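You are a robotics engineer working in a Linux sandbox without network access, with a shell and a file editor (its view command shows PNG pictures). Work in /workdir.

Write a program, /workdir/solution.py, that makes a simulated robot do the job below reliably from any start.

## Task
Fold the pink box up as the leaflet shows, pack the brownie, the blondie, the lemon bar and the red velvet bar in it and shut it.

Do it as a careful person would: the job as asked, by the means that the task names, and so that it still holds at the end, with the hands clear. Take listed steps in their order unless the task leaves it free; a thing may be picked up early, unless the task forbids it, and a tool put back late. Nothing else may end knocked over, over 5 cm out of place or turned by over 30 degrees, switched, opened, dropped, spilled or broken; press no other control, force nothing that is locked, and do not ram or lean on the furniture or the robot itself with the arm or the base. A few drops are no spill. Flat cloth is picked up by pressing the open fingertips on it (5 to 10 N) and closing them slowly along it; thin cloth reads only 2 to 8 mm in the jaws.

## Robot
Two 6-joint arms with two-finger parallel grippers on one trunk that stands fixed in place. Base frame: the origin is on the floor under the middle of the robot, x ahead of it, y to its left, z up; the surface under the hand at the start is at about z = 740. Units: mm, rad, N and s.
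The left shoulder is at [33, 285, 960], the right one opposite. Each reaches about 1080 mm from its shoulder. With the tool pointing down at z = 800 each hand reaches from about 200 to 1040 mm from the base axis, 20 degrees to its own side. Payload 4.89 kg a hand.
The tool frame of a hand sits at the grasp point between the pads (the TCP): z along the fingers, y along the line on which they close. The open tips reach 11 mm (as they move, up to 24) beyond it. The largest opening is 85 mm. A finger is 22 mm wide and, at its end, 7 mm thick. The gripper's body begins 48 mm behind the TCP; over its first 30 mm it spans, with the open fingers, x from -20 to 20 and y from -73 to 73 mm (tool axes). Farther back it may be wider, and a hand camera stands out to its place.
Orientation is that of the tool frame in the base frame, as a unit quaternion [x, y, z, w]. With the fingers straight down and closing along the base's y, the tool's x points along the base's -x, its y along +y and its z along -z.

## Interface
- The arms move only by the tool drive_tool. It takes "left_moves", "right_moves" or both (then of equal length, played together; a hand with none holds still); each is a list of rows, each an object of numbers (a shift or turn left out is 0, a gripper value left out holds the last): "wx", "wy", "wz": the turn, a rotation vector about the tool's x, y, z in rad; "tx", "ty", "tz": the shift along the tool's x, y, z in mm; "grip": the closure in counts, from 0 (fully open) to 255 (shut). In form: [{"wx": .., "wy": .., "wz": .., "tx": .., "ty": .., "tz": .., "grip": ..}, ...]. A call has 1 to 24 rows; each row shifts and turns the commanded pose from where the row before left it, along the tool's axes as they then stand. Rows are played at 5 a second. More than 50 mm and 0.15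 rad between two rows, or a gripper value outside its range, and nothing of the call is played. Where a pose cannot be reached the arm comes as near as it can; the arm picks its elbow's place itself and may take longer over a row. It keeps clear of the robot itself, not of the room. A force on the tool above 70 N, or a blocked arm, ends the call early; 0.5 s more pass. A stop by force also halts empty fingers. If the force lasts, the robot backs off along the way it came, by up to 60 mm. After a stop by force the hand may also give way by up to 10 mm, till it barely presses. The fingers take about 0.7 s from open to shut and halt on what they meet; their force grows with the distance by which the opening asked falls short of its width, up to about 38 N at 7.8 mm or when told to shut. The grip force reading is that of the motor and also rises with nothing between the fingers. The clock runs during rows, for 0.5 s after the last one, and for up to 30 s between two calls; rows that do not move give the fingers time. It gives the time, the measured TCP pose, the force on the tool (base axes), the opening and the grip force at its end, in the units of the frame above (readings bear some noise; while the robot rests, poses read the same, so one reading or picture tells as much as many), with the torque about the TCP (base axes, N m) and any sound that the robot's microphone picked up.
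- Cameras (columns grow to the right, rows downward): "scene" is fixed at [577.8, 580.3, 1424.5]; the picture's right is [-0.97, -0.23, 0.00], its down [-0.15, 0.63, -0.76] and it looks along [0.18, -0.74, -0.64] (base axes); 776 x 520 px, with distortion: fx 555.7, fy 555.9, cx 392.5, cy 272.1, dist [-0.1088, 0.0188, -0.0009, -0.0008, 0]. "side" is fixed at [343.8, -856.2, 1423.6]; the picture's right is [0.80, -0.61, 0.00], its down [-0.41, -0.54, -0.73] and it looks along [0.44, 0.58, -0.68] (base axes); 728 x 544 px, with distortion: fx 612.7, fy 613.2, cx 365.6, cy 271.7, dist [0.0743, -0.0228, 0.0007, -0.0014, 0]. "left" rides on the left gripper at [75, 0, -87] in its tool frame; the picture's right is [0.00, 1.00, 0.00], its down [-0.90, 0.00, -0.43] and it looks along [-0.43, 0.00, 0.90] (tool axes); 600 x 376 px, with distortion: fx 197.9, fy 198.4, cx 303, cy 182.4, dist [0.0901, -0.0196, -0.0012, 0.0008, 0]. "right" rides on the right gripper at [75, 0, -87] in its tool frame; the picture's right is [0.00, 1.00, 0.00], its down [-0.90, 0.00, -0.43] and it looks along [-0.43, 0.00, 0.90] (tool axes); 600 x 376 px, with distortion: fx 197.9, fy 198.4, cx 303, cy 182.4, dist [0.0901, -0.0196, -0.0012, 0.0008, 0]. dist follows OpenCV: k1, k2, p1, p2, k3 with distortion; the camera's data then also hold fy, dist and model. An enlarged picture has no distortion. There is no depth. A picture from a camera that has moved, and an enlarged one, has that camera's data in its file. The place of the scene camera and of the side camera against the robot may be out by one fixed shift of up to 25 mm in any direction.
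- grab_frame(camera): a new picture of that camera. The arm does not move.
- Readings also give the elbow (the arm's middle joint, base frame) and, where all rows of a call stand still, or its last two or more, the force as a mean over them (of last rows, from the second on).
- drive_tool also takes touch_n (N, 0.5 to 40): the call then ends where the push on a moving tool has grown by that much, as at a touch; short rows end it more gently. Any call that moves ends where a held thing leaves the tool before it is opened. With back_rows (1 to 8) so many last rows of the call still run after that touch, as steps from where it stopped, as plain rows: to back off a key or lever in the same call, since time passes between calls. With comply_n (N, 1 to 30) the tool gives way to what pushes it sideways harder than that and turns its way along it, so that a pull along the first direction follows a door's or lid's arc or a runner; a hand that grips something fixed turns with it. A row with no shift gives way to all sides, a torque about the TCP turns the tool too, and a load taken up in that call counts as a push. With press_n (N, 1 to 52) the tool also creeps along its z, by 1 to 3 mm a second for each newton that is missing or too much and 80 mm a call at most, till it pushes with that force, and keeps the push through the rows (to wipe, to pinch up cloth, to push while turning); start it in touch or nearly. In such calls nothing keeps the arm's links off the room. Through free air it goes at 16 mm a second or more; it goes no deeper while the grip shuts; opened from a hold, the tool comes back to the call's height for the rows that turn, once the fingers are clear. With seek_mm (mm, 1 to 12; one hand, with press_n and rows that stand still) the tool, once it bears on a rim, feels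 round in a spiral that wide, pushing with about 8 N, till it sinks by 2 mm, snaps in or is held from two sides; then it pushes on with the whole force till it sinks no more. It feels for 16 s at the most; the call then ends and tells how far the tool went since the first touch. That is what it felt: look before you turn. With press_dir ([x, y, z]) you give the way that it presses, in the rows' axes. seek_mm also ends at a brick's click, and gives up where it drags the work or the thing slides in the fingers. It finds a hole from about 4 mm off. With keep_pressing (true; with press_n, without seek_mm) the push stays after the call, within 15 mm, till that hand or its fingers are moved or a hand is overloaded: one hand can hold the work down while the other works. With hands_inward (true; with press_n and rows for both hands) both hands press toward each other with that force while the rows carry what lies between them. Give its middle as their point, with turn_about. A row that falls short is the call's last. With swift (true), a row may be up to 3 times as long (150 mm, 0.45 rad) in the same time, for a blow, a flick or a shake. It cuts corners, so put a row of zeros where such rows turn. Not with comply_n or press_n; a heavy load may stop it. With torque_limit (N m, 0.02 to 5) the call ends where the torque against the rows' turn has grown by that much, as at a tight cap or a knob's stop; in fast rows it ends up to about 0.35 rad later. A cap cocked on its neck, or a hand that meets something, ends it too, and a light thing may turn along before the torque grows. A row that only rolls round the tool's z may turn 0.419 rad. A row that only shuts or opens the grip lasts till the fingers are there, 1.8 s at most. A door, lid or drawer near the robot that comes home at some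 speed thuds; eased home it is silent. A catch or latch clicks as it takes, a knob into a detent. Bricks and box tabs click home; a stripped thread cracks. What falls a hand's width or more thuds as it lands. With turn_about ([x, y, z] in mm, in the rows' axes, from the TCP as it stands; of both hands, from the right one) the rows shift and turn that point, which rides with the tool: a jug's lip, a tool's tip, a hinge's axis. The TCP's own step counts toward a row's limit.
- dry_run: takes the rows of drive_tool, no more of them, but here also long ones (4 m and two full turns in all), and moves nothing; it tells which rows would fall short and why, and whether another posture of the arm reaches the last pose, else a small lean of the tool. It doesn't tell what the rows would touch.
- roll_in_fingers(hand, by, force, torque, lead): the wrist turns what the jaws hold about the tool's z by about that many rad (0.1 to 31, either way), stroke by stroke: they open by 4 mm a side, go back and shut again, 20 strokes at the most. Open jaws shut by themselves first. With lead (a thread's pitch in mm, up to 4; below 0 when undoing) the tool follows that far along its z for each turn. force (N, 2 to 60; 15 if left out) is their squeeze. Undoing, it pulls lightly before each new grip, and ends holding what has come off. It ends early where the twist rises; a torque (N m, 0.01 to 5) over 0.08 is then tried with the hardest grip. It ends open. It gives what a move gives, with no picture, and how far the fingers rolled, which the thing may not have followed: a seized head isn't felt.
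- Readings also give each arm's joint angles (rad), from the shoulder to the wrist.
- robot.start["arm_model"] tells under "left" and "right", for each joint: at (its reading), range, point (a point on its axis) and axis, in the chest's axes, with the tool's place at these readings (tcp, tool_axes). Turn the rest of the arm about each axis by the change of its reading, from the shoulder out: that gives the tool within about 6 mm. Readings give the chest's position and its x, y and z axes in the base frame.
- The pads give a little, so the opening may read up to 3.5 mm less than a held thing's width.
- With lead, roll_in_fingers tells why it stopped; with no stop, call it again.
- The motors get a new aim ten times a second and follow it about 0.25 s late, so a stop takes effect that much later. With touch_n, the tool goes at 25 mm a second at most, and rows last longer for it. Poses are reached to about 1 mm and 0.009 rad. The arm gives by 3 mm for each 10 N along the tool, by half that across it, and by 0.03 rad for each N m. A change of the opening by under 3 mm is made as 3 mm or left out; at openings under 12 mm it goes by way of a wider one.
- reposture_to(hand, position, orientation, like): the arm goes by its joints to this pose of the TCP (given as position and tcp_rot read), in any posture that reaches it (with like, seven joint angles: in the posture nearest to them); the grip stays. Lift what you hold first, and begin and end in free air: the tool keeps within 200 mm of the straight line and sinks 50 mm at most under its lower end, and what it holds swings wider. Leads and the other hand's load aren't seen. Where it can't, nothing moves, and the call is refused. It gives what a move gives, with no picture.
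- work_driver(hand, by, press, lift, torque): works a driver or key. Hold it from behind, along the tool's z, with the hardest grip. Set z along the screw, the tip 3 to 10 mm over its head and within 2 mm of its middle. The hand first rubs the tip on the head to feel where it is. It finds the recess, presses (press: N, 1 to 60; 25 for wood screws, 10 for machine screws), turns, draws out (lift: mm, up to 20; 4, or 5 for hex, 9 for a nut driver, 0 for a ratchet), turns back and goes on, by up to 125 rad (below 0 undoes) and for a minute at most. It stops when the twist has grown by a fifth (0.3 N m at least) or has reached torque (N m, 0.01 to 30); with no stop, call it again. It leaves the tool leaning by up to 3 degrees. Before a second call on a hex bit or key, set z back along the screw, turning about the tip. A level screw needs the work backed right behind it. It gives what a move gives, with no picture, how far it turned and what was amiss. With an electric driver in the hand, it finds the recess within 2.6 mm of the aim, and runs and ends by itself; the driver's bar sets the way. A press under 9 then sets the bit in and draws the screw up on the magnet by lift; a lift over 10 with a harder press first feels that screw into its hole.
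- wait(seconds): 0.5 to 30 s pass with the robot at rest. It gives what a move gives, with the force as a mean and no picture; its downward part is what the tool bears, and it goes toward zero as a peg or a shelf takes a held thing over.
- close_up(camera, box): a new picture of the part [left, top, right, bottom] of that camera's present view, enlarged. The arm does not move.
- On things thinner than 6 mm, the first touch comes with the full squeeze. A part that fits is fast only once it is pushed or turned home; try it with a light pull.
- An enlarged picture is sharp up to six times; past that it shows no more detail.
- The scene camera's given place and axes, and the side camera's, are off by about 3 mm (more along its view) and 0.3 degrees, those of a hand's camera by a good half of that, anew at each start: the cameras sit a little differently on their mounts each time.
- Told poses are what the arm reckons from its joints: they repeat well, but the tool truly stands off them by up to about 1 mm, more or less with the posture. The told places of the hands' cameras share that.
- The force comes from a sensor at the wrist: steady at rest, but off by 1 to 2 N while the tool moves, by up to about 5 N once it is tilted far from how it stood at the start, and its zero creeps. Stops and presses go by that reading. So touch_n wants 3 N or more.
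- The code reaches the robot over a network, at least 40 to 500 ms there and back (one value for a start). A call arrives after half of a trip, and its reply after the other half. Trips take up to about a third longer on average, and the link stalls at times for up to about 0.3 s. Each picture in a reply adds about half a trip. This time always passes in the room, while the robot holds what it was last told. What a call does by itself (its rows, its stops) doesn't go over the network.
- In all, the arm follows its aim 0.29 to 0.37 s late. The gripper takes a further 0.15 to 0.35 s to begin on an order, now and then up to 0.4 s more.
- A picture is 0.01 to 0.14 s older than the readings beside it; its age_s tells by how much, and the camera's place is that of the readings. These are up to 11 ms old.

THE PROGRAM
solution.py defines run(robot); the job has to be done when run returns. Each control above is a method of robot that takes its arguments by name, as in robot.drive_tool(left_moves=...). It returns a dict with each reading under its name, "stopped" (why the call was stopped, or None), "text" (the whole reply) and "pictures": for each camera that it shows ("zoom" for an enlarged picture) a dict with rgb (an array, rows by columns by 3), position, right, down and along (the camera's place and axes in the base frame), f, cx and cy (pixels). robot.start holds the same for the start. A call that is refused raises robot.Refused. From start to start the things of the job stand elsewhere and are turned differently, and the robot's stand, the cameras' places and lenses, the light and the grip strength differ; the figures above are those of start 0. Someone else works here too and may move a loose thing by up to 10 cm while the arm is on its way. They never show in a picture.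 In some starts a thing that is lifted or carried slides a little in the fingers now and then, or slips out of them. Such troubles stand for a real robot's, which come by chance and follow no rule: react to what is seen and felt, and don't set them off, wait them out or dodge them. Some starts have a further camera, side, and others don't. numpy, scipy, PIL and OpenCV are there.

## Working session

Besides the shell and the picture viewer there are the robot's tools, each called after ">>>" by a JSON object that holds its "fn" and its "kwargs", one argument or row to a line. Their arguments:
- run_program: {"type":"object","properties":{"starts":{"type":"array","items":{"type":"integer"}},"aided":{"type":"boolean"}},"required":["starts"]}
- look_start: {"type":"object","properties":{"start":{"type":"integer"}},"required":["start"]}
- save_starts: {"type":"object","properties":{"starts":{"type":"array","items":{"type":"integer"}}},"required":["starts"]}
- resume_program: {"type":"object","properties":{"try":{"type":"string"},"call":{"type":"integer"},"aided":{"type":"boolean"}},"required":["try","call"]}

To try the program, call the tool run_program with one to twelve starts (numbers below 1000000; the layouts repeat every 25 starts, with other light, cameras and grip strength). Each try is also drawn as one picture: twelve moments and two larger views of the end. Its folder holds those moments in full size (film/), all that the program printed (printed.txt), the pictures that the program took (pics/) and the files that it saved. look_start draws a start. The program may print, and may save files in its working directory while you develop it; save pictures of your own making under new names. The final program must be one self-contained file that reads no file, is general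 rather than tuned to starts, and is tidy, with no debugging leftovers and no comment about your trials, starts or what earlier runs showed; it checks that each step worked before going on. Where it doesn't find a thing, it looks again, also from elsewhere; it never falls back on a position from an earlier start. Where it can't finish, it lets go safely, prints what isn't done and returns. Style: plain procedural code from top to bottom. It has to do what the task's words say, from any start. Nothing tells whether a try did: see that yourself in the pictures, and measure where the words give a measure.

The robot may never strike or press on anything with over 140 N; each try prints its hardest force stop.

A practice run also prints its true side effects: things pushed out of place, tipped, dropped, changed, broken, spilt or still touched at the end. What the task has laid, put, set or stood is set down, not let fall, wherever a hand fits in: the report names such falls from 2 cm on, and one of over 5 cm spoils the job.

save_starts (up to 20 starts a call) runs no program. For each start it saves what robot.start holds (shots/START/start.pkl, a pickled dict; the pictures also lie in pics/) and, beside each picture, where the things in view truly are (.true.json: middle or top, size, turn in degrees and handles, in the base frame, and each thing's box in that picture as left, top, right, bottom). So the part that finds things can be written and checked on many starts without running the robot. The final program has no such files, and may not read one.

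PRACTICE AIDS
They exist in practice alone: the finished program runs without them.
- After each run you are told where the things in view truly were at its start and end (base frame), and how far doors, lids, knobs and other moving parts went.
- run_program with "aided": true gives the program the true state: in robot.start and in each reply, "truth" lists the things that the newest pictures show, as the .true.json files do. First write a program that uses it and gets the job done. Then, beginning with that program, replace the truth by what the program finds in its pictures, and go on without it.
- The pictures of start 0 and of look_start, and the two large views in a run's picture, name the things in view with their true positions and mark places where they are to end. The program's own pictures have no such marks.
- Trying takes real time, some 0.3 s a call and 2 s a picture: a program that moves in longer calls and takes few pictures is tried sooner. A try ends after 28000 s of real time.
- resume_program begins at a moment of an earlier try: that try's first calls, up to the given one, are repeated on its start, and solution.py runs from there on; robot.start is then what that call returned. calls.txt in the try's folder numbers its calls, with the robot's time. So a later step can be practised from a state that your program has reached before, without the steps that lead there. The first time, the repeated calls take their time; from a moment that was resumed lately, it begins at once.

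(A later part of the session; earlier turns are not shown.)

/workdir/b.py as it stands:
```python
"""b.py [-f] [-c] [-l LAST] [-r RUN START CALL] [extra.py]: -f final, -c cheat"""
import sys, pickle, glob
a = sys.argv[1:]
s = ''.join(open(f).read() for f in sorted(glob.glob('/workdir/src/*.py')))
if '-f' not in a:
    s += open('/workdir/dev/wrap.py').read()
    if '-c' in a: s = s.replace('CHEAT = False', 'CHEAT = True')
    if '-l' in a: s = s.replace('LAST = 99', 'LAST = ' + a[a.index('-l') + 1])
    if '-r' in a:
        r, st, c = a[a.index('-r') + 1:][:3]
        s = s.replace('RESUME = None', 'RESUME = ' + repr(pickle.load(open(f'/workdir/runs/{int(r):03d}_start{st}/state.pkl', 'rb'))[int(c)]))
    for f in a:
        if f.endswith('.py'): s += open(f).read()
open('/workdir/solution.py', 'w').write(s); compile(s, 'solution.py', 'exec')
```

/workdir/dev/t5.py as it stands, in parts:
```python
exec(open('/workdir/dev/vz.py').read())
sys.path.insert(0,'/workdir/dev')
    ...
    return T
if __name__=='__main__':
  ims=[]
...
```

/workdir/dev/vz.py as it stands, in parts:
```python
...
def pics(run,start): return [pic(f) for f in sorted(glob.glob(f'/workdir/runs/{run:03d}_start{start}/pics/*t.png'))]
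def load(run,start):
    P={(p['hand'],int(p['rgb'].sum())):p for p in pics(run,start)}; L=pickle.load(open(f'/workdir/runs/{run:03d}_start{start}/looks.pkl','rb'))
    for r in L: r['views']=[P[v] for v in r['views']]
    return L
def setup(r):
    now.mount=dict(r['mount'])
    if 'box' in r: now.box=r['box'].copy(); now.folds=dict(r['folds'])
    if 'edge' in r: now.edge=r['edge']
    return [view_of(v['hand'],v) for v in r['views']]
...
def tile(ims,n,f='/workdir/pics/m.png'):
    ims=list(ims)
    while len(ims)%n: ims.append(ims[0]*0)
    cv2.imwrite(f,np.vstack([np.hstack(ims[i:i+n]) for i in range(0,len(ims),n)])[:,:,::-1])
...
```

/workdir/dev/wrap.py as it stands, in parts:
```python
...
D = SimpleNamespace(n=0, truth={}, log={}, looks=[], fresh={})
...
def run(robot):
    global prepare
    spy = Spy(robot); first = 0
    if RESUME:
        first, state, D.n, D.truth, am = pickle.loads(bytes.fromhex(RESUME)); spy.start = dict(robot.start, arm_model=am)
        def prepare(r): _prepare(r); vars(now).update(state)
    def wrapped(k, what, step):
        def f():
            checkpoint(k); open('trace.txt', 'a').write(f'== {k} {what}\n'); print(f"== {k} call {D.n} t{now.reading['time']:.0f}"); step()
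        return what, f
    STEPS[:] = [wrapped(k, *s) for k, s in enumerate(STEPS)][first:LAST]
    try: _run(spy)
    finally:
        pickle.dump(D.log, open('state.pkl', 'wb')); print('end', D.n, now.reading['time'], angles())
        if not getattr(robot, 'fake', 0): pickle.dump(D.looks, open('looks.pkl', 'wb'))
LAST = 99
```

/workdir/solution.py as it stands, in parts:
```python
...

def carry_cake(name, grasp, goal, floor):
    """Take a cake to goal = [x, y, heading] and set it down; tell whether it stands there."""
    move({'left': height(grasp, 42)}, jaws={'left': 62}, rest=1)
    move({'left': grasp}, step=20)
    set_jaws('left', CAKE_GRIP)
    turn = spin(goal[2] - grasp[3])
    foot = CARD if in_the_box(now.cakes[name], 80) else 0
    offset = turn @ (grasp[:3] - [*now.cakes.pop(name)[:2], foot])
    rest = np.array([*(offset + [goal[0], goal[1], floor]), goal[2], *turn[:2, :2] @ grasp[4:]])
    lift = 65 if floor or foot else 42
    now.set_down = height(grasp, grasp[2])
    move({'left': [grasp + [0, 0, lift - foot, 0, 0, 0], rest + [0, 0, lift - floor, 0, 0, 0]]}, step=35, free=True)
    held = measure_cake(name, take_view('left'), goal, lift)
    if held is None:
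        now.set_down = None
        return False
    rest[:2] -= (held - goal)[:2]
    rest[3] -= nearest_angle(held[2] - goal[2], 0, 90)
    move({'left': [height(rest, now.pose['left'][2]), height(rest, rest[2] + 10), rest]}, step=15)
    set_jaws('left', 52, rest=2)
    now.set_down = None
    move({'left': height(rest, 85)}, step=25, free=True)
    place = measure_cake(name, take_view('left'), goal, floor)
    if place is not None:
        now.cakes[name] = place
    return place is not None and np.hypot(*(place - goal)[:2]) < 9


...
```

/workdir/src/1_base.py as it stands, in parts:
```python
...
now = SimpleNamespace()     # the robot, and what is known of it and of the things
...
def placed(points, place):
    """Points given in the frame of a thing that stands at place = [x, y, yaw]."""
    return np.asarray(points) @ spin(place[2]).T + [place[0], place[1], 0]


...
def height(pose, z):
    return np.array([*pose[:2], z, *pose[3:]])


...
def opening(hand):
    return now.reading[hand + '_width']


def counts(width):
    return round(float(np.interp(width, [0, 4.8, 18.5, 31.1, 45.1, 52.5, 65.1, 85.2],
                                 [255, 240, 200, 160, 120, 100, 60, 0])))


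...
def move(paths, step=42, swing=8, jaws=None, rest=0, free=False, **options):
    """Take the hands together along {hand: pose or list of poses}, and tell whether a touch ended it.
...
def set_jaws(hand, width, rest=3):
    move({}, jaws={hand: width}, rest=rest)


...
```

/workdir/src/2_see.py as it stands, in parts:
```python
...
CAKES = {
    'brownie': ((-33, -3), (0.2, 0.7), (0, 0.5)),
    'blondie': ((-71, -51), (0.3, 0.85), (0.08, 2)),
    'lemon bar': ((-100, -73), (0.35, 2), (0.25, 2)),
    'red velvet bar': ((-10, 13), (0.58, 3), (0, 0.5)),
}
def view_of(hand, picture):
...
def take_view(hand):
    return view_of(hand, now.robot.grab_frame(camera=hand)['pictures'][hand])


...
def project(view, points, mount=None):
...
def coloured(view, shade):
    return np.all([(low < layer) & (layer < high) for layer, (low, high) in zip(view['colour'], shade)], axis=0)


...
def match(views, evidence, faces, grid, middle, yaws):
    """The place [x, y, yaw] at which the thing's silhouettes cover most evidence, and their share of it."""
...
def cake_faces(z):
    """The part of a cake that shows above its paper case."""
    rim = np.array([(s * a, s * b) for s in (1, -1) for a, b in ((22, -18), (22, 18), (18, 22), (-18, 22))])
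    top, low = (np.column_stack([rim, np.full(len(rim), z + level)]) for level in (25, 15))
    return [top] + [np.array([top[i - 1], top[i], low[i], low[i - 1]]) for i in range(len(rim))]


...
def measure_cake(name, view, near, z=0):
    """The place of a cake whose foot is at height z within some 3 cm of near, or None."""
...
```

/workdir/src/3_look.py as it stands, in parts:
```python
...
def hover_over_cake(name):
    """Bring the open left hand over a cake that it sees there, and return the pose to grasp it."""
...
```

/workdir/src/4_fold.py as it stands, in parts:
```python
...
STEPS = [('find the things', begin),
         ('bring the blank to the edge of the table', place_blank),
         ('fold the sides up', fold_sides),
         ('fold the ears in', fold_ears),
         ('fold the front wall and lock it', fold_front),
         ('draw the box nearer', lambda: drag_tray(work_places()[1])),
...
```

```bash
cd /workdir; cp -r src src_033; sed -n '/== 4/,/^<159>/p' runs/033_start5/trace.txt | cut -c1-170 | sed -n '14,60p'
```

```text
118 t229 let_go:211<crease:762 r[-0.  55.2 68.8] F[0 0 0] w0.0/34.0 
119 t233 look:511 l[ -40.3 -200.6  150. ] F[-1  0  0] w0.0/30.8 r[-40.   69.5 209.7] F[ 0  0 -1] w0.0/33.9 
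<121> e[0.4 0.7 0.1] inner wall:76 | h1=5 h2=6 h3=66
122 t238 hold_down:202 r[ 0.  56.  34.8] F[0 0 0] w0.0/33.8 
123 t240 hold_down:203 r[ 0.3 54.6  8.3] F[0 0 0] w0.0/33.9 
124 t242 hold_down:205 r[-0.1 54.6  3.8] F[13  1 44] w0.0/31.9 
125 t245 raise_front_wall:814 l[  -0.1 -137.6   71.2] F[0 0 0] w49.7/0.1 
126 t246 raise_front_wall:815 l[  -0.7 -139.5   22.2] F[0 0 1] w49.7/0.2 
127 t249 set_jaws:189<raise_front_wall:816 l[  -0.4 -142.8   22.4] F[-1 -7  1] w2.9/36.5 
128 t252 raise_front_wall:818 l[ -0.5 -89.1  74.4] F[-2 -2  5] w3.1/36.3 
129 t255 set_jaws:189<raise_front_wall:819 l[ -0.6 -90.3  74.3] F[0 0 1] w43.9/0.3 
130 t256 raise_front_wall:820 l[   0.1 -105.3  124.3] F[-1  1  0] w43.9/0.0 
131 t257 roll_inner_wall:831 l[  -0.8 -187.1   78.5] F[0 0 0] w43.9/0.1 
132 t259 roll_inner_wall:832 l[   0.3 -117.2   83.2] F[-1  0  1] w43.9/0.1 
133 t261 roll_inner_wall:833 l[  0.3 -72.4  52.7] F[-1  0  2] w43.9/0.0 
134 t264 roll_inner_wall:834 l[  0.1 -65.4  34.7] F[ 3 -1 22] w48.4/14.0 
135 t266 roll_inner_wall:836 l[  0.2 -69.2  33.2] F[ 4  1 27] w39.3/17.7 
136 t267 roll_inner_wall:836 l[ -0.  -74.3  31.5] F[ 6 -2 28] w26.5/12.3 
137 t268 roll_inner_wall:837 l[ -1.5 -74.7  21.8] F[-1  0 20] w25.2/9.5 
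138 t270 roll_inner_wall:838 l[ -1.1 -82.3  13.2] F[-2 -5 12] w9.1/30.7 
139 t272 roll_inner_wall:841 l[ -1.1 -82.2  13.2] F[-4 -1  3] w9.1/30.4 
140 t274 roll_inner_wall:842 l[ -1.1 -82.2  13.1] F[ 0 -3 14] w9.1/30.5 
141 t275 roll_inner_wall:844 l[ -0.7 -80.8  12.7] F[-7 10  8] w12.5/40.7 
142 t277 roll_inner_wall:844 l[ -1.1 -82.5  12.1] F[ 0 -5  8] w9.9/32.2 
143 t278 roll_inner_wall:844 l[ -1.  -82.3  12. ] F[-2 -3  8] w9.1/30.7 
144 t280 roll_inner_wall:841 l[ -1.1 -82.2  12. ] F[-6 -2  1] w9.1/30.6 
145 t282 roll_inner_wall:842 l[ -1.  -82.2  12. ] F[-1  0 13] w9.1/30.7 
146 t283 roll_inner_wall:844 l[ -0.9 -80.7  11.5] F[-7 10  5] w12.5/41.5 
147 t285 roll_inner_wall:844 l[ -0.8 -82.3  11.1] F[-2 -4  5] w9.9/32.6 
148 t286 roll_inner_wall:844 l[ -0.8 -82.1  11. ] F[-3 -2  7] w9.1/30.8 
149 t288 roll_inner_wall:841 l[ -0.5 -82.1  12.4] F[-6 -1  1] w9.1/30.5 
150 t290 roll_inner_wall:842 l[ -0.7 -82.   10.8] F[-2 -3 11] w9.1/30.8 
151 t292 roll_inner_wall:844 l[ -1.  -80.9  10.2] F[-5  9  3] w12.5/41.4 
152 t293 roll_inner_wall:844 l[ -0.6 -82.3  10. ] F[-2 -7  5] w9.9/32.9 
153 t294 roll_inner_wall:844 l[ -0.6 -81.9   9.9] F[-3 -1  5] w9.6/30.4 
154 t297 set_jaws:189<roll_inner_wall:847 l[ -0.5 -81.4  10.1] F[0 3 1] w31.2/1.5 
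155 t298 roll_inner_wall:848 l[ -0.  -82.2  80.2] F[-1  1  0] w31.2/0.1 
156 t300 let_go:211<fold_front:862 r[-0.4 55.3 68.3] F[0 0 0] w0.0/33.8 
157 t304 look:511 l[ -39.8 -199.7  150.8] F[-1  1  0] w0.0/32.0 r[-39.6  69.3 209.5] F[0 0 0] w0.0/33.5 
<159> e[-1.5  1.   0.9] front wall:36 | far=87 near=88 eFF=85 eNF=86 h1=52 h2=34 h3=69
```

View /workdir/runs/033_start2/film.png

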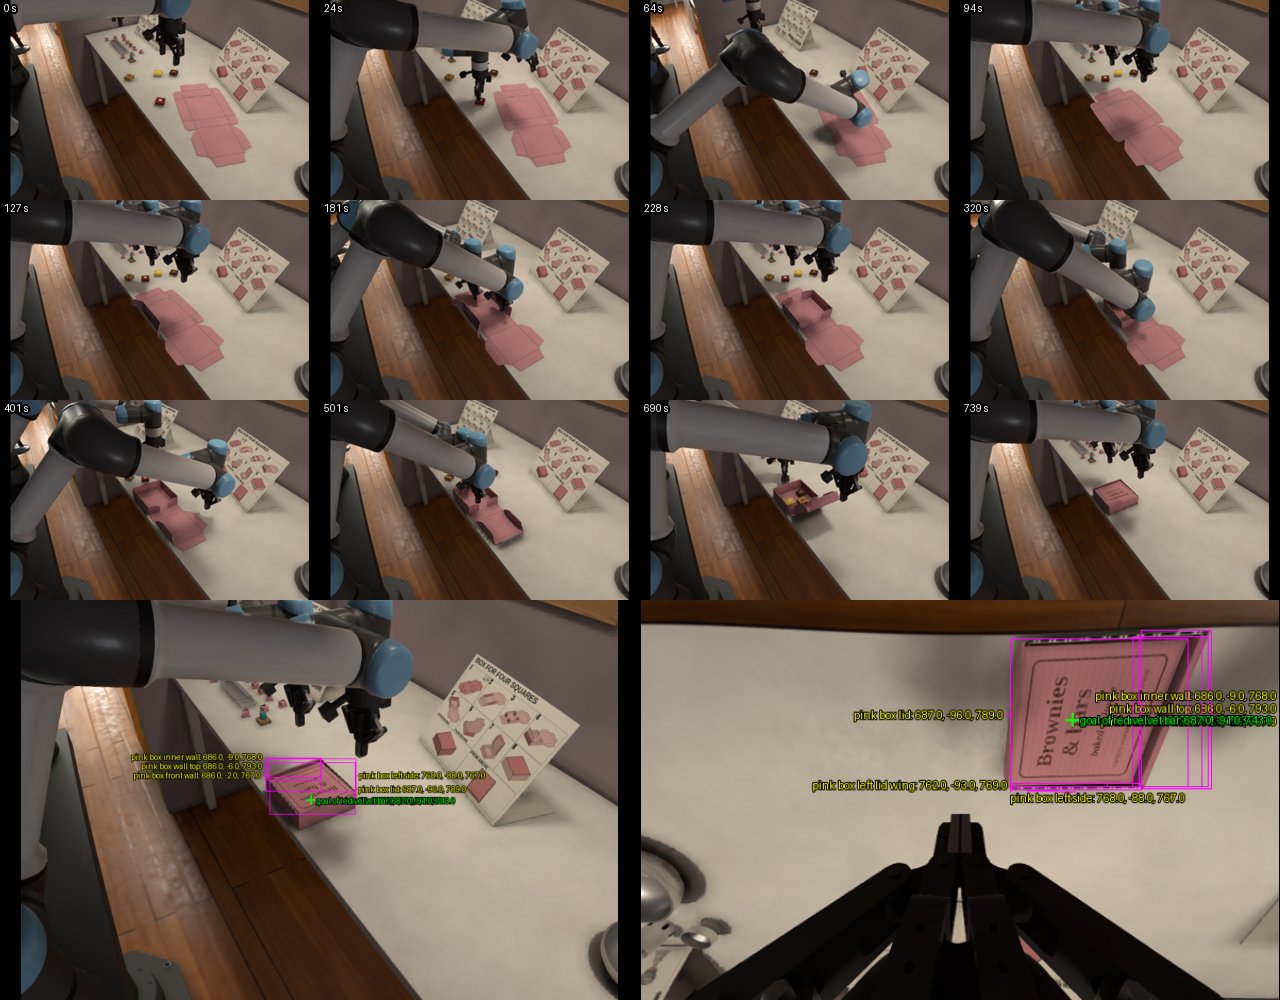

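```bash
cd /workdir
sed -n '/== 12/,$p' runs/033_start2/trace.txt | cut -c1-170; sed -n '/== 12/,$p' runs/033_start11/trace.txt | cut -c1-170 | tail -10
cat > dev/t12.py <<'E'
exec(open('/workdir/dev/vz.py').read())
ims=[]
for st in map(int,sys.argv[2:]):
  for r in load(int(sys.argv[1]),st):
    if r['kind']=='cake' and r['z']>30 and (r['z']>60 or r['n'] in (240,324)):
        v=setup(r)[0]; c=r['name']; t=r['truth'][c]; z=r['z']
        p=measure_cake(c,v,r['near'],z); im=v['rgb'].copy(); m=coloured(v,CAKES[c]); im[m]=im[m]//2+np.array([0,100,0],np.uint8)
        if p is not None:
            for f in cake_faces(z)[:1]: cv2.polylines(im,[np.round(project(v,placed(f,p))).astype(np.int32)],True,(0,0,255),1)
        ims.append(np.vstack([v['rgb'][110:290,215:385],im[110:290,215:385]])); cv2.putText(ims[-1],f"{st}:{r['n']} {t['centre'][2]-753-z:.0f}",(2,14),0,.5,(0,255,0))
tile(ims,7)
E
python3 dev/t12.py 33 2 8 11
```

```text
== 12 shut the lid
321 t703 shut:958 l[   0.2 -121.1   31.6] F[0 0 2] w0.0/17.3 
322 t704 shut:959 l[  -0.2 -100.2   30.7] F[ 1 -1  1] w0.0/17.1 
323 t705 shut:960 r[ -0.2 339.9 240.4] F[-1  1  0] w0.0/16.8 
324 t710 push_lid_up:915 r[  0.3 367.6  42.4] F[ 2 -2  0] w0.0/16.5 
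325 t714 push_lid_up:916 r[ -0.8  97.4 167.5] F[ 2 -1  0] w0.0/17.0 
326 t716 push_lid_up:917 r[-0.9 97.7 94.9] F[ 1 -1  0] w0.0/11.4 
327 t718 shut:962 r[-0.9 47.7 86.6] F[1 1 1] w0.0/11.6 
328 t721 shut:963 l[   0.3 -139.3  104.7] F[0 0 1] w0.0/16.8 r[-1.  37.9 68.2] F[2 0 2] w0.0/11.0 
329 t724 shut:968 l[ -0.3 -80.3  66.1] F[ 1 -3  1] w0.0/11.3 
330 t725 shut:969 l[  0.5 -84.   63.7] F[ 1 -4  1] w0.0/10.9 r[-1.5 37.2 65.3] F[ 3  3 11] w0.0/11.8 
331 t727 shut:970 l[  -0.  -140.    94.6] F[1 0 1] w0.0/17.5 
332 t729 shut:971 r[ -1.4 -12.9  57.2] F[ 0 -1  0] w0.0/17.1 
333 t731 shut:972 r[ -1.7 -12.9  54.3] F[ 3 -1 10] w0.0/11.0 
334 t734 shut:973 r[ -0.8 -13.2 240.3] F[ 0 -1  0] w0.0/16.6 
335 t738 look:511 l[ -39.8 -120.1  150.3] F[ 0 -1  1] w0.0/17.1 r[-39.6 150.  210.7] F[0 0 0] w0.0/17.1 
<337> e[-1.7  0.5 -0.2] lid:91 | eFB=90 eNB=90 back=88 lid=95 flap=85
300 t570 shut:962 r[-1.8 48.5 86.1] F[-1  1  0] w0.0/26.4 
301 t572 shut:963 l[  -0.3 -140.4  104. ] F[-1  0 -2] w0.0/27.7 r[-1.3 38.7 69. ] F[0 0 3] w0.0/26.2 
302 t575 shut:968 l[ -0.5 -79.9  68.9] F[-1 -4 -1] w0.0/25.6 
303 t576 shut:969 l[  0.2 -84.5  65.8] F[-1 -4 -1] w0.0/25.6 r[-1.6 37.4 65.4] F[ 2  4 13] w0.0/25.8 
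304 t577 shut:970 l[  -0.7 -140.1   94.3] F[-1  0 -1] w0.0/28.2 
305 t579 shut:971 r[ -1.7 -12.2  57.1] F[0 0 0] w0.0/28.6 
306 t581 shut:972 r[ -1.6 -12.5  54.6] F[ 1 -1 10] w0.0/26.0 
307 t584 shut:973 r[ -1.  -12.6 239.9] F[ 0 -1 -1] w0.0/29.0 
308 t587 look:511 l[ -40.1 -120.2  149.9] F[-1  0 -1] w0.0/28.0 r[-40.1 149.3 210.1] F[-1 -1  0] w0.0/28.7 
<310> e[-3.2  0.2  0.7] lid:87 | eNB=90 back=88 lid=94 flap=86Traceback (most recent call last):
  File "/workdir/dev/t12.py", line 4, in <module>
    for r in load(int(sys.argv[1]),st):
             ~~~~^^^^^^^^^^^^^^^^^^^^^
  File "<string>", line 9, in load
FileNotFoundError: [Errno 2] No such file or directory: '/workdir/runs/033_start2/looks.pkl'
```

View /workdir/pics/m.png

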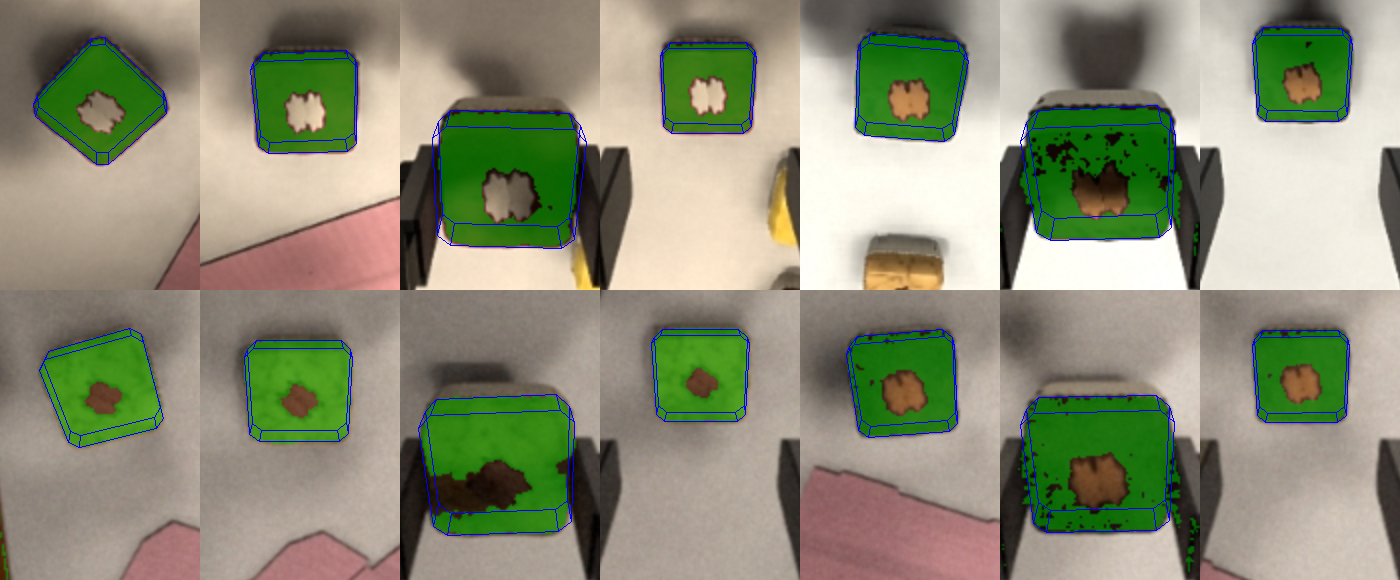

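```bash
cd /workdir; sed -i "s/        if not getattr(robot, 'fake', 0): pickle.dump/        pickle.dump/" dev/wrap.py; ls runs/033_start2; cat > dev/t13.py <<'E'
exec(open('/workdir/dev/vz.py').read())
import re
def recon(run,st):
    "pictures by call number"
    C=open(f'/workdir/runs/{run:03d}_start{st}/calls.txt').read().split('\n'); P=pics(run,st)[2:]; out={}; k=0; n=0
    for l in C:
        m=re.match(r'\s*(\d+)\D',l)
        if m and 'grab_frame' in l: out[int(m[1])]=P[k]; k+=1
    return out
if __name__=='__main__':
  ims=[]
  for st in (2,8,11):
    R=recon(33,st); mount=eval(re.search(r'cal left True (\[.*?\])',open(f'/workdir/runs/033_start{st}/printed.txt').read())[1]); now.mount={'left':np.array(mount)}
    for m in re.finditer(r'<(\d+)> (.*?) z(\d+) true (\[.*?\]) (\d*) e(.*)',open(f'/workdir/runs/033_start{st}/trace.txt').read()):
        n,c,z,t=int(m[1]),m[2],int(m[3]),eval(m[4])
        if z>60 or n in (240,324):
            v=view_of('left',R[n]); im=v['rgb'].copy(); k=coloured(v,CAKES[c]); im[k]=im[k]//2+np.array([0,100,0],np.uint8)
            ims.append(np.vstack([v['rgb'][130:290,215:385],im[130:290,215:385]])); cv2.putText(ims[-1],f"{st}:{n} {t[2]-753-z:.0f} {m[6][:4]}",(2,14),0,.5,(0,255,0))
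  tile(ims,7)
E
head -5 runs/033_start2/calls.txt | cut -c1-150; python3 dev/t13.py
```

```text
calls.txt
film
film.png
pics
printed.txt
solution.py
state.pkl
trace.txt
1 2.2 s drive_tool
2 2.6 s grab_frame
3 3.2 s grab_frame
4 5.7 s drive_tool
5 6.0 s grab_frame
```

View /workdir/pics/m.png

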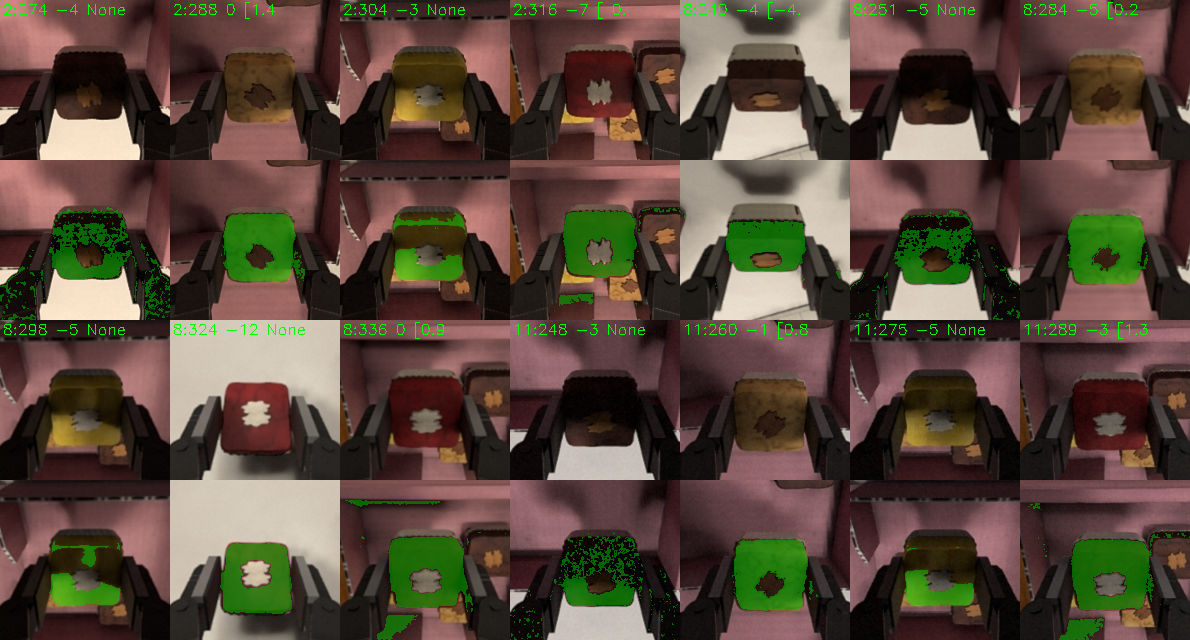

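```bash
cd /workdir; for s in 2 8 11; do echo start $s; grep -E "carry_cake:(599|606)|z(42|65) " runs/033_start$s/trace.txt | sed -E 's/set_jaws:189<//; s/carry_cake//' | cut -c1-100; done; grep -n "set_jaws('left', CAKE_GRIP)" runs/033_start2/solution.py
```

```text
start 2
17 t28 :599 l[212.2 -60.1  10. ] F[ 0 -1  0] w44.5/0.8 stopped in row 4 (left hand): the held thing 
19 t32 :606 l[ 264.7 -276.2   51.9] F[ 0 -1  0] w43.9/0.8 
<20> red velvet bar z42 true [720.0, 92.0, 793.0]  e[-2.3  0.8 -0.5]
260 t595 :599 l[-214.2 -150.5    9.6] F[ 0 -1  1] w44.5/0.0 stopped in row 4 (left hand): the held t
262 t599 :606 l[-216.1 -245.1   52.1] F[ 0 -1  0] w44.9/1.0 
<263> brownie z42 true [900.0, 156.0, 793.0]  e[-2.5  1.2 -0.2]
272 t615 :599 l[-215.7 -246.1   10.5] F[ 0 -1  1] w44.5/0.7 
273 t619 :606 l[-41.4 -17.5  75.1] F[ 0 -2  0] w44.5/1.0 
<274> brownie z65 true [728.0, -74.0, 814.0]  eNone
286 t642 :599 l[  35.3 -245.4   10.4] F[ 0 -1  2] w42.8/1.3 
287 t645 :606 l[-16.4  45.7  75.1] F[ 0 -2  0] w42.4/1.0 
<288> blondie z65 true [702.0, -137.0, 818.0]  e[1.4 0.7 0.3]
301 t668 :599 l[-129.6 -197.9    9.4] F[ 1 -1  1] w44.5/0.0 stopped in row 4 (left hand): the held t
303 t673 :606 l[42.9 18.8 74.7] F[ 0 -1  1] w44.9/0.4 
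<304> lemon bar z65 true [644.0, -110.0, 815.0] 1 eNone
314 t690 :599 l[ -37.1 -182.2   10.1] F[ 0 -1  1] w44.9/1.4 
315 t693 :606 l[ 17.  -40.3  74.1] F[-1 -1  0] w44.5/1.5 
<316> red velvet bar z65 true [669.0, -52.0, 811.0] 1 e[ 0.2  5.1 -4.7]
start 8
238 t527 :599 l[-239.4 -143.9   10.8] F[ 0  0 -2] w44.4/0.9 
239 t529 :606 l[-124.7 -159.    53.1] F[-1 -1 -2] w44.4/1.3 
<240> brownie z42 true [857.0, 68.0, 791.0]  e[-4.8  6.   5.1]
249 t544 :599 l[-120.  -162.3   10.3] F[0 0 1] w44.4/1.1 
250 t548 :606 l[-43.  -17.7  74.2] F[ 0  0 -1] w44.9/0.4 
<251> brownie z65 true [780.0, -77.0, 813.0] 1 eNone
271 t580 :599 l[-181.7 -224.2    9.7] F[0 0 1] w44.4/1.5 
272 t582 :606 l[-122.  -161.8   51.1] F[ 0  0 -1] w44.9/1.1 
<273> blondie z42 true [857.0, 67.0, 792.0]  e[-3.   1.8 -2.2]
282 t597 :599 l[-124.1 -160.6    9.8] F[0 0 0] w44.9/1.3 
283 t600 :606 l[-16.6  44.8  74. ] F[-1  0 -1] w44.9/1.0 
<284> blondie z65 true [752.0, -140.0, 813.0] 1 e[0.2 3.9 1.5]
296 t620 :599 l[ -45.3 -258.2   10.7] F[0 0 1] w44.4/1.3 
297 t623 :606 l[42.5 18.8 73.5] F[0 0 0] w44.4/1.5 
<298> lemon bar z65 true [694.0, -114.0, 813.0] 1 eNone
322 t681 :599 l[-275.3  -70.7   13.5] F[-1  0 -2] w44.4/1.5 
323 t684 :606 l[-141.8 -160.4   55.2] F[-1  0 -3] w44.4/0.7 
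<324> red velvet bar z42 true [874.0, 72.0, 783.0] 7 eNone
334 t703 :599 l[-137.3 -164.8   10.4] F[1 0 1] w42.5/1.5 
335 t706 :606 l[ 17.3 -40.8  75.8] F[ 0  0 -1] w42.5/1.2 
<336> red velvet bar z65 true [718.0, -55.0, 818.0]  e[0.9 1.  7.5]
start 11
17 t21 :599 l[224.5 -26.9   9.6] F[0 0 0] w44.9/0.0 stopped in row 4 (left hand): the held thing lef
19 t25 :606 l[ 285.3 -151.3   51.5] F[-1  0  0] w44.5/1.5 
<20> brownie z42 true [650.0, 91.0, 793.0]  e[0.5 0.5 0.2]
246 t483 :599 l[  33.7 -184.    10.2] F[-1  0 -1] w44.5/0.6 
247 t486 :606 l[-43.3 -17.   75.3] F[-1  0 -2] w44.9/1.6 
<248> brownie z65 true [729.0, -73.0, 815.0] 2 eNone
258 t500 :599 l[ -29.5 -288.4   10.1] F[-1  0  0] w42.5/0.7 
259 t504 :606 l[-16.3  44.9  74.4] F[-1 -1 -1] w42.5/1.1 
<260> blondie z65 true [701.0, -137.0, 817.0]  e[0.8 3.4 1.3]
272 t520 :599 l[-150.1 -188.4    9.2] F[-1  0  0] w43.7/0.1 stopped in row 4 (left hand): the held t
274 t525 :606 l[43.3 19.3 75.1] F[-1  0 -1] w44.1/0.6 
<275> lemon bar z65 true [644.0, -110.0, 813.0] 2 eNone
287 t544 :599 l[-139.1 -399.8   10.2] F[0 0 0] w44.5/0.9 
288 t548 :606 l[ 17.2 -41.1  73.1] F[-1  0 -1] w44.5/0.9 
<289> red velvet bar z65 true [667.0, -51.0, 815.0] 1 e[1.3 4.2 1.3]
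599:    set_jaws('left', CAKE_GRIP)
```

```bash
cd /workdir; grep -l -E "134" runs/*/solution.py | head; for r in $(grep -l -E "128, 134|128,134" runs/*/solution.py); do echo $r; grep -iE "cake|count|grip" $(dirname $r)/printed.txt | head -30 | cut -c1-220; done; sed -n '/^258 /,/^263 /p' runs/033_start2/trace.txt | cut -c1-330
```

```text
runs/012_start6/solution.py
258 t592 carry_cake:597 l[-213.7 -150.5   41.3] F[0 0 1] w61.6/0.0 
259 t593 carry_cake:598 l[-214.  -150.2   10.1] F[ 0 -1  1] w61.6/0.0 
260 t595 set_jaws:189<carry_cake:599 l[-214.2 -150.5    9.6] F[ 0 -1  1] w44.5/0.0 stopped in row 4 (left hand): the held thing left the tool; the commanded pose is now the measured one
261 t597 move:177<set_jaws:189 l[-213.2 -150.9    9.7] F[0 0 1] w44.9/0.5 
262 t599 carry_cake:606 l[-216.1 -245.1   52.1] F[ 0 -1  0] w44.9/1.0 
<263> brownie z42 true [900.0, 156.0, 793.0]  e[-2.5  1.2 -0.2]
264 t602 carry_cake:613 l[-217.2 -244.7   10. ] F[-1 -1  1] w44.9/1.1 
265 t604 set_jaws:189<carry_cake:614 l[-217.1 -244.7    9.8] F[ 0 -1  1] w52.0/0.0 
266 t606 carry_cake:616 l[-217.2 -244.9   84.7] F[ 0 -1  0] w52.0/0.1 
<267> brownie z0 true [901.0, 156.0, 753.0]  e[-1.   0.  -3.2]
268 t609 hover_over_cake:579 l[-217.2 -246.7   64.9] F[ 0 -1  1] w84.8/0.0 
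<269> brownie z0 true [901.0, 156.0, 753.0]  e[-0.8  0.  -2. ]
270 t612 carry_cake:597 l[-215.9 -246.    42.1] F[ 0 -1  1] w62.0/0.0 
271 t613 carry_cake:598 l[-215.8 -246.1   10.3] F[ 0 -1  1] w62.0/0.1 
272 t615 set_jaws:189<carry_cake:599 l[-215.7 -246.1   10.5] F[ 0 -1  1] w44.5/0.7 
273 t619 carry_cake:606 l[-41.4 -17.5  75.1] F[ 0 -2  0] w44.5/1.0 
<274> brownie z65 true [728.0, -74.0, 814.0]  eNone
275 t622 carry_cake:613 l[-43.8 -16.9  13.1] F[ 0 -1  2] w44.9/1.0 
276 t624 set_jaws:189<carry_cake:614 l[-43.8 -16.9  12.6] F[ 0 -1  1] w51.2/0.0 
277 t626 carry_cake:616 l[-43.7 -17.   84.8] F[ 0 -1  0] w51.2/0.1 
<278> brownie z3 true [731.0, -74.0, 756.0]  e[ 1.3 -0.8 -0.7]
== 9 pack the blondie
279 t628 pack:668 r[  0.5 340.1 240.5] F[0 0 0] w0.0/17.2 
280 t633 hover_over_cake:579 l[  34.7 -246.4   65. ] F[ 0 -1  1] w85.2/0.1 
<281> blondie z0 true [649.0, 154.0, 753.0]  e[ 0.5  0.5 -1. ]
282 t636 hover_over_cake:579 l[  34.5 -246.4   65.2] F[ 0 -2  1] w85.2/0.1 
<283> blondie z0 true [649.0, 154.0, 753.0]  e[-0.2  0.5 -1. ]
284 t638 carry_cake:597 l[  35.2 -245.6   42.1] F[ 0 -1  2] w62.4/0.0 
285 t639 carry_cake:598 l[  35.5 -245.4    9.9] F[ 0 -1  1] w62.4/0.0 
286 t642 set_jaws:189<carry_cake:599 l[  35.3 -245.4   10.4] F[ 0 -1  2] w42.8/1.3 
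287 t645 carry_cake:606 l[-16.4  45.7  75.1] F[ 0 -2  0] w42.4/1.0 
<288> blondie z65 true [702.0, -137.0, 818.0]  e[1.4 0.7 0.3]
289 t648 carry_cake:613 l[-16.4  44.5  12.8] F[ 0 -1  1] w42.8/0.8 stopped in row 6 (left hand): the held thing left the tool; the commanded pose is now the measured one
290 t649 move:177<carry_cake:613 l[-16.5  44.5  12.8] F[ 0 -1  1] w42.4/1.7 
291 t651 set_jaws:189<carry_cake:614 l[-16.5  44.5  12.8] F[ 0 -1  1] w51.6/0.1 
292 t653 carry_cake:616 l[-16.8  44.7  85.2] F[ 0 -1  1] w51.6/0.1 
<293> blondie z3 true [703.0, -136.0, 756.0]  e[-0.1 -0.7 -0.7]
== 10 pack the lemon bar
294 t655 pack:668 r[ -0.3 339.8 239.2] F[0 0 0] w0.0/16.8 
295 t658 hover_over_cake:579 l[-127.7 -197.    64.9] F[ 0 -1  1] w84.4/0.1 
<296> lemon bar z0 true [815.0, 106.0, 753.0]  e[0.2 1.5 0. ]
297 t662 hover_over_cake:579 l[-131.5 -197.9   65.7] F[ 0 -1  1] w84.4/0.0 
<298> lemon bar z0 true [815.0, 106.0, 753.0]  e[-0.8  0.8  1. ]
299 t664 carry_cake:597 l[-129.5 -198.1   41.6] F[ 0 -1  1] w61.6/0.0 
300 t665 carry_cake:598 l[-129.8 -197.9    9.3] F[ 0 -1  1] w61.6/0.1 
301 t668 set_jaws:189<carry_cake:599 l[-129.6 -197.9    9.4] F[ 1 -1  1] w44.5/0.0 stopped in row 4 (left hand): the held thing left the tool; the commanded pose is now the measured one
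302 t670 move:177<set_jaws:189 l[-129.7 -197.9    9.4] F[ 1 -1  1] w45.2/1.1 
303 t673 carry_cake:606 l[42.9 18.8 74.7] F[ 0 -1  1] w44.9/0.4 
<304> lemon bar z65 true [644.0, -110.0, 815.0] 1 eNone
305 t676 carry_cake:613 l[44.4 20.1 13.4] F[ 0 -1  2] w45.2/1.3 
306 t677 set_jaws:189<carry_cake:614 l[44.4 20.1 13.3] F[ 0 -1  1] w51.2/0.1 
307 t679 carry_cake:616 l[44.2 19.9 85.8] F[ 0 -1  1] w51.2/0.0 
<308> lemon bar z3 true [642.0, -112.0, 756.0]  e[ 2.3 -0.3  1.3]
== 11 pack the red velvet bar
309 t681 pack:668 r[ -0.  340.2 239.5] F[0 0 1] w0.0/16.9 
310 t684 hover_over_cake:579 l[ -36.9 -182.3   65.6] F[ 0 -1  1] w85.2/0.0 
<311> red velvet bar z0 true [722.0, 91.0, 753.0]  e[ 0.  -0.2 -0.5]
312 t686 carry_cake:597 l[ -36.9 -182.2   41.8] F[ 0 -1  2] w62.0/0.1 
313 t688 carry_cake:598 l[ -37.  -182.1   10. ] F[ 0 -1  1] w62.0/0.1 
314 t690 set_jaws:189<carry_cake:599 l[ -37.1 -182.2   10.1] F[ 0 -1  1] w44.9/1.4 
315 t693 carry_cake:606 l[ 17.  -40.3  74.1] F[-1 -1  0] w44.5/1.5 
<316> red velvet bar z65 true [669.0, -52.0, 811.0] 1 e[ 0.2  5.1 -4.7]
317 t696 carry_cake:613 l[ 17.4 -42.6  13.4] F[ 0 -2  2] w44.5/1.2 
318 t698 set_jaws:189<carry_cake:614 l[ 17.4 -42.6  13.2] F[ 0 -1  2] w51.6/0.1 
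319 t700 carry_cake:616 l[ 17.4 -42.4  85.3] F[ 0 -1  1] w51.6/0.0 
<320> red velvet bar z3 true [668.0, -50.0, 756.0]  e[0.4 0.9 1.3]
== 12 shut the lid
321 t703 shut:958 l[   0.2 -121.1   31.6] F[0 0 2] w0.0/17.3 
322 t704 shut:959 l[  -0.2 -100.2   30.7] F[ 1 -1  1] w0.0/17.1 
323 t705 shut:960 r[ -0.2 339.9 240.4] F[-1  1  0] w0.0/16.8 
324 t710 push_lid_up:915 r[  0.3 367.6  42.4] F[ 2 -2  0] w0.0/16.5 
325 t714 push_lid_up:916 r[ -0.8  97.4 167.5] F[ 2 -1  0] w0.0/17.0 
326 t716 push_lid_up:917 r[-0.9 97.7 94.9] F[ 1 -1  0] w0.0/11.4 
327 t718 shut:962 r[-0.9 47.7 86.6] F[1 1 1] w0.0/11.6 
328 t721 shut:963 l[   0.3 -139.3  104.7] F[0 0 1] w0.0/16.8 r[-1.  37.9 68.2] F[2 0 2] w0.0/11.0 
329 t724 shut:968 l[ -0.3 -80.3  66.1] F[ 1 -3  1] w0.0/11.3 
330 t725 shut:969 l[  0.5 -84.   63.7] F[ 1 -4  1] w0.0/10.9 r[-1.5 37.2 65.3] F[ 3  3 11] w0.0/11.8 
331 t727 shut:970 l[  -0.  -140.    94.6] F[1 0 1] w0.0/17.5 
332 t729 shut:971 r[ -1.4 -12.9  57.2] F[ 0 -1  0] w0.0/17.1 
333 t731 shut:972 r[ -1.7 -12.9  54.3] F[ 3 -1 10] w0.0/11.0 
334 t734 shut:973 r[ -0.8 -13.2 240.3] F[ 0 -1  0] w0.0/16.6 
335 t738 look:511 l[ -39.8 -120.1  150.3] F[ 0 -1  1] w0.0/17.1 r[-39.6 150.  210.7] F[0 0 0] w0.0/17.1 
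<337> e[-1.7  0.5 -0.2] lid:91 | eFB=90 eNB=90 back=88 lid=95 flap=85
```

```bash
cd /workdir; cut -c1-200 runs/012_start6/printed.txt | head -40; grep -n -B12 -A14 "134" runs/012_start6/solution.py | tail -45 | cut -c1-170
```

```text
z0 0.7004319455749126
[-0.7  0.7 -0.2] [-102.3   -0.1   33.8] {'left side': 6.4}
  back [-0.5  0.3 -0.4] {'left side': 6.4}
60 [-1.   0.6 -0.8] {'left side': 6.4}
  back [-0.   0.5 -0.5] {'left side': 6.4}
90 [-0.4  0.9 -0.4] {'left side': 6.4}
  back [-0.1  0.4  0.5] {'left side': 6.4}
90 [-0.4  0.1 -0.4] {'left side': 6.4}
  back [-0.4 -0.  -0.1] {'left side': 6.4}
105 [-0.   0.5 -0.9] [-74.4  -0.6  36.1] {'left side': 6.4}
  back [0.2 0.  0.1] {'left side': 6.4}
120 [-0.3  0.2 -0.2] [-65.1   0.2  33.3] {'left side': 6.4}
  back [ 0.3  0.  -0.1] {'left side': 6.4}
135 [-0.2  0.1 -0.4] [-57.9   0.   27.2] {'left side': 6.4}
  back [-0.1  0.3 -0.1] {'left side': 6.4}
150 [-0.2  0.3  0. ] [-51.9  -0.2  21. ] {'left side': 6.4}
  back [ 0.5  0.2 -0.3] {'left side': 6.4}
170 [-0.4  0.1  0.2] [-47.2  -0.7   9.4] {'left side': 6.4}
  back [ 0.2  0.7 -0.2] {'left side': 6.4}
  <44> wait {'left side': 6.5} [738, -63, 741] 175.0  LF[ 4.2  1.3 36.7] RF[0.2 0.6 0.1]
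150-    r=go(right=[arc(0)]*4+[arc(a) for a in np.linspace(0,40,14)[1:]],hold=2,press_n=15,press_dir=[1,0,0]); print(bf('right'),btip('right',(11,0,24)),ang())
151-    def back(u=-140):
152-        p=btip('right',(11,0,24))
153-        go(right=[L(u,p[2]),L(u,5)],step=15,hold=2); print('  back',bf('right'),ang())
154-    back()
155-    def on(a,r=35):
156-        a=np.radians(a); u=-81.4-r*np.cos(a)-1.5*np.sin(a); z=1.5+r*np.sin(a)-1.5*np.cos(a)
157-        return u,z
158-    def LT(u,z): # leaning back
159-        R=axes([0.5,0,-1],x=[1,0,0]); return B@pose(np.array([u,0,z])-R@[11,0,24],R)
160-    for a in (60,90,90):
161-        u=-81.4-52*np.cos(np.radians(a))-1.5*np.sin(np.radians(a))
162:        go(right=[L(-134,10),L(-120,25),L(u,30)],step=5,hold=2); print(a,bf('right'),ang())
163-        back()
164-    for a in (105,120,135,150,170):
165-        path=[L(-125,20),L(-83,30)]
166-        for b in np.arange(100,a+1,5):
167-            path.append(L(*on(b,35)))
168-        go(right=path,step=10,hold=2); print(a,bf('right'),btip('right',(11,0,24)),ang())
169-        go(right=path[::-1],step=10,hold=2); print('  back',bf('right'),ang())
170-    call('wait',seconds=25); snap('wait')
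```

```bash
cd /workdir; grep -l -iE "broke|break" runs/*/printed.txt runs/*/calls.txt 2>/dev/null | head; grep -n -E "128" runs/0[0-2]*/solution.py | grep -iE "for|grip" | cut -c1-220 | head -8
```

```text
runs/011_start6/solution.py:155:    for u0,n in ((-130.3,5),(-130.3,10),(-129,5),(-129,2),(-128,5)):
```

```bash
cd /workdir; grep -l -E "brownie|lemon" runs/0[0-2]*/solution.py | head -20; grep -n -iE "lemon|brownie" runs/0[01]*/printed.txt | grep -E "1[23][0-9]" | cut -c1-200 | head -20
```

```text
runs/014_start31/solution.py
runs/014_start56/solution.py
runs/014_start6/solution.py
runs/028_start181/solution.py
runs/029_start181/solution.py
runs/002_start0/printed.txt:41:truth [{'name': 'pink box', 'centre': [839.0, -284.0, 741.0], 'size': [163.0, 173.0, 3.0], 'yaw': 158.0, 'tilt': 0, 'foot_top_z': [740.0, 743.0]}, {'name': 'brownie', 'c
runs/014_start56/printed.txt:2:brownie 45 120 (45.5, 0.9) 45.1 0.7 [-0.3 -0.1 -0.9] [864.0, 247.0, 782.0]
runs/014_start56/printed.txt:4:lemon bar 42 128 (42.9, 0.8) 42.9 1.5 [-1.  -0.5 -1.6] [739.0, 205.0, 782.0]
```

```bash
cd /workdir; cut -c1-200 runs/014_start56/printed.txt | head -8; tail -22 runs/014_start56/solution.py | cut -c1-200 | head -16; grep -iE "^(brownie|blondie|lemon|red)" runs/028_start181/printed.txt | cut -c1-200 | head
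```

```text
[(60, 65.1, 0.2), (100, 52.5, 0.0), (120, 45.1, 0.1), (130, 41.1, 0.1), (140, 38.5, 0.1), (160, 31.1, 0.0), (200, 18.5, 0.1), (240, 4.8, 0.0)]
brownie 45 120 (45.5, 0.9) 45.1 0.7 [-0.3 -0.1 -0.9] [864.0, 247.0, 782.0]
blondie 43.5 124 (42.5, 1.2) 42.5 1.0 [-0.7  0.5 -0.9] [919.0, 83.0, 782.0]
lemon bar 42 128 (42.9, 0.8) 42.9 1.5 [-1.  -0.5 -1.6] [739.0, 205.0, 782.0]
  stopped: stopped in row 3 (left hand): the held thing left the tool; the commanded pose is now the measured one
red velvet bar 40 134 (40.7, 13.8) 40.3 0.1 [-0.7 -0.1 -0.9] [673.0, 280.0, 753.0]
    go(right=[moved(H,[0,0,20]),moved(H2,[0,0,20]),moved(H2,[0,0,-17])],step=30)
    for v,z in ((-185,8),(-175,25),(-160,45),(-130,60),(-100,70),(-80,70)):
        go(left=L(v,z),step=10,hold=2); print(v,z,bf('left'),ang(at=(0,-130,0),half=120))
    go(left=L(-200,70),step=25);  print('  back',ang(at=(0,-130,0),half=120))
def C(robot):
    w=[]
    for g in (60,100,120,130,140,160,200,240):
        go(grip={'left':g}); w.append((g,S.r['left_width'],S.r['left_grip_force']))
    print(w)
    gs=[0]+[x[0] for x in w]; ws=[85.2]+[x[1] for x in w]
    cnt=lambda o: round(np.interp(-o,-np.array(ws),gs))
    for n,o in (('brownie',45),('blondie',43.5),('lemon bar',42),('red velvet bar',40)):
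        t=S.truth[n]; a=(t['yaw']+45)%90-45
        T=pose([t['centre'][0],t['centre'][1],740+3+22],rot([0,0,1],a)@axes([0,0,-1],x=[-1,0,0]))
        go(left=[moved(T,[0,0,60]),T],grip={'left':40})
        go(grip={'left':cnt(o)},hold=2); a=(S.r['left_width'],S.r['left_grip_force'])
lemon bar 44.4 1.3
red velvet bar 42.8 1.5
brownie 42.8 1.0
blondie 42.8 1.6
```

```bash
cd /workdir; cat > dev/x1.py <<'E'
def exp():
    k = int(now.robot.start['left_position'][0]) % 4
    for i, name in enumerate(CAKES):
        c = (125, 127, 129, 131)[(i + k) % 4]; w = float(np.interp(c, [120, 160], [45.1, 31.1]))
        grasp = hover_over_cake(name); out = []
        move({'left': height(grasp, 42)}, jaws={'left': 62}, rest=1)
        move({'left': grasp}, step=20)
        for _ in range(3):
            set_jaws('left', w); a = (opening('left'), now.reading['left_grip_force'])
            move({'left': [grasp + [0, 0, 42, 0, 0, 0], grasp + [-70, 0, 42, 0, 0, 0], grasp + [0, 0, 42, 0, 0, 0]]}, step=35, rest=5); take_view('left')
            out.append((a, opening('left'), now.reading['left_grip_force'], D.truth[name]['centre'][2] - 795))
            move({'left': grasp}, step=15); set_jaws('left', 60, rest=2)
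        move({'left': height(grasp, 85)}, step=25, free=True)
        print(name, counts(w), np.hypot(*grasp[4:]).round(), out)
STEPS[1:] = [('exp', exp)]
E
python3 b.py -c dev/x1.py; for s in 3 4 9 10; do python3 -c "
import pickle;print(int(pickle.load(open('/workdir/shots/$s/start.pkl','rb'))['left_position'][0])%4)"; done
```

```text
1
2
1
0
```

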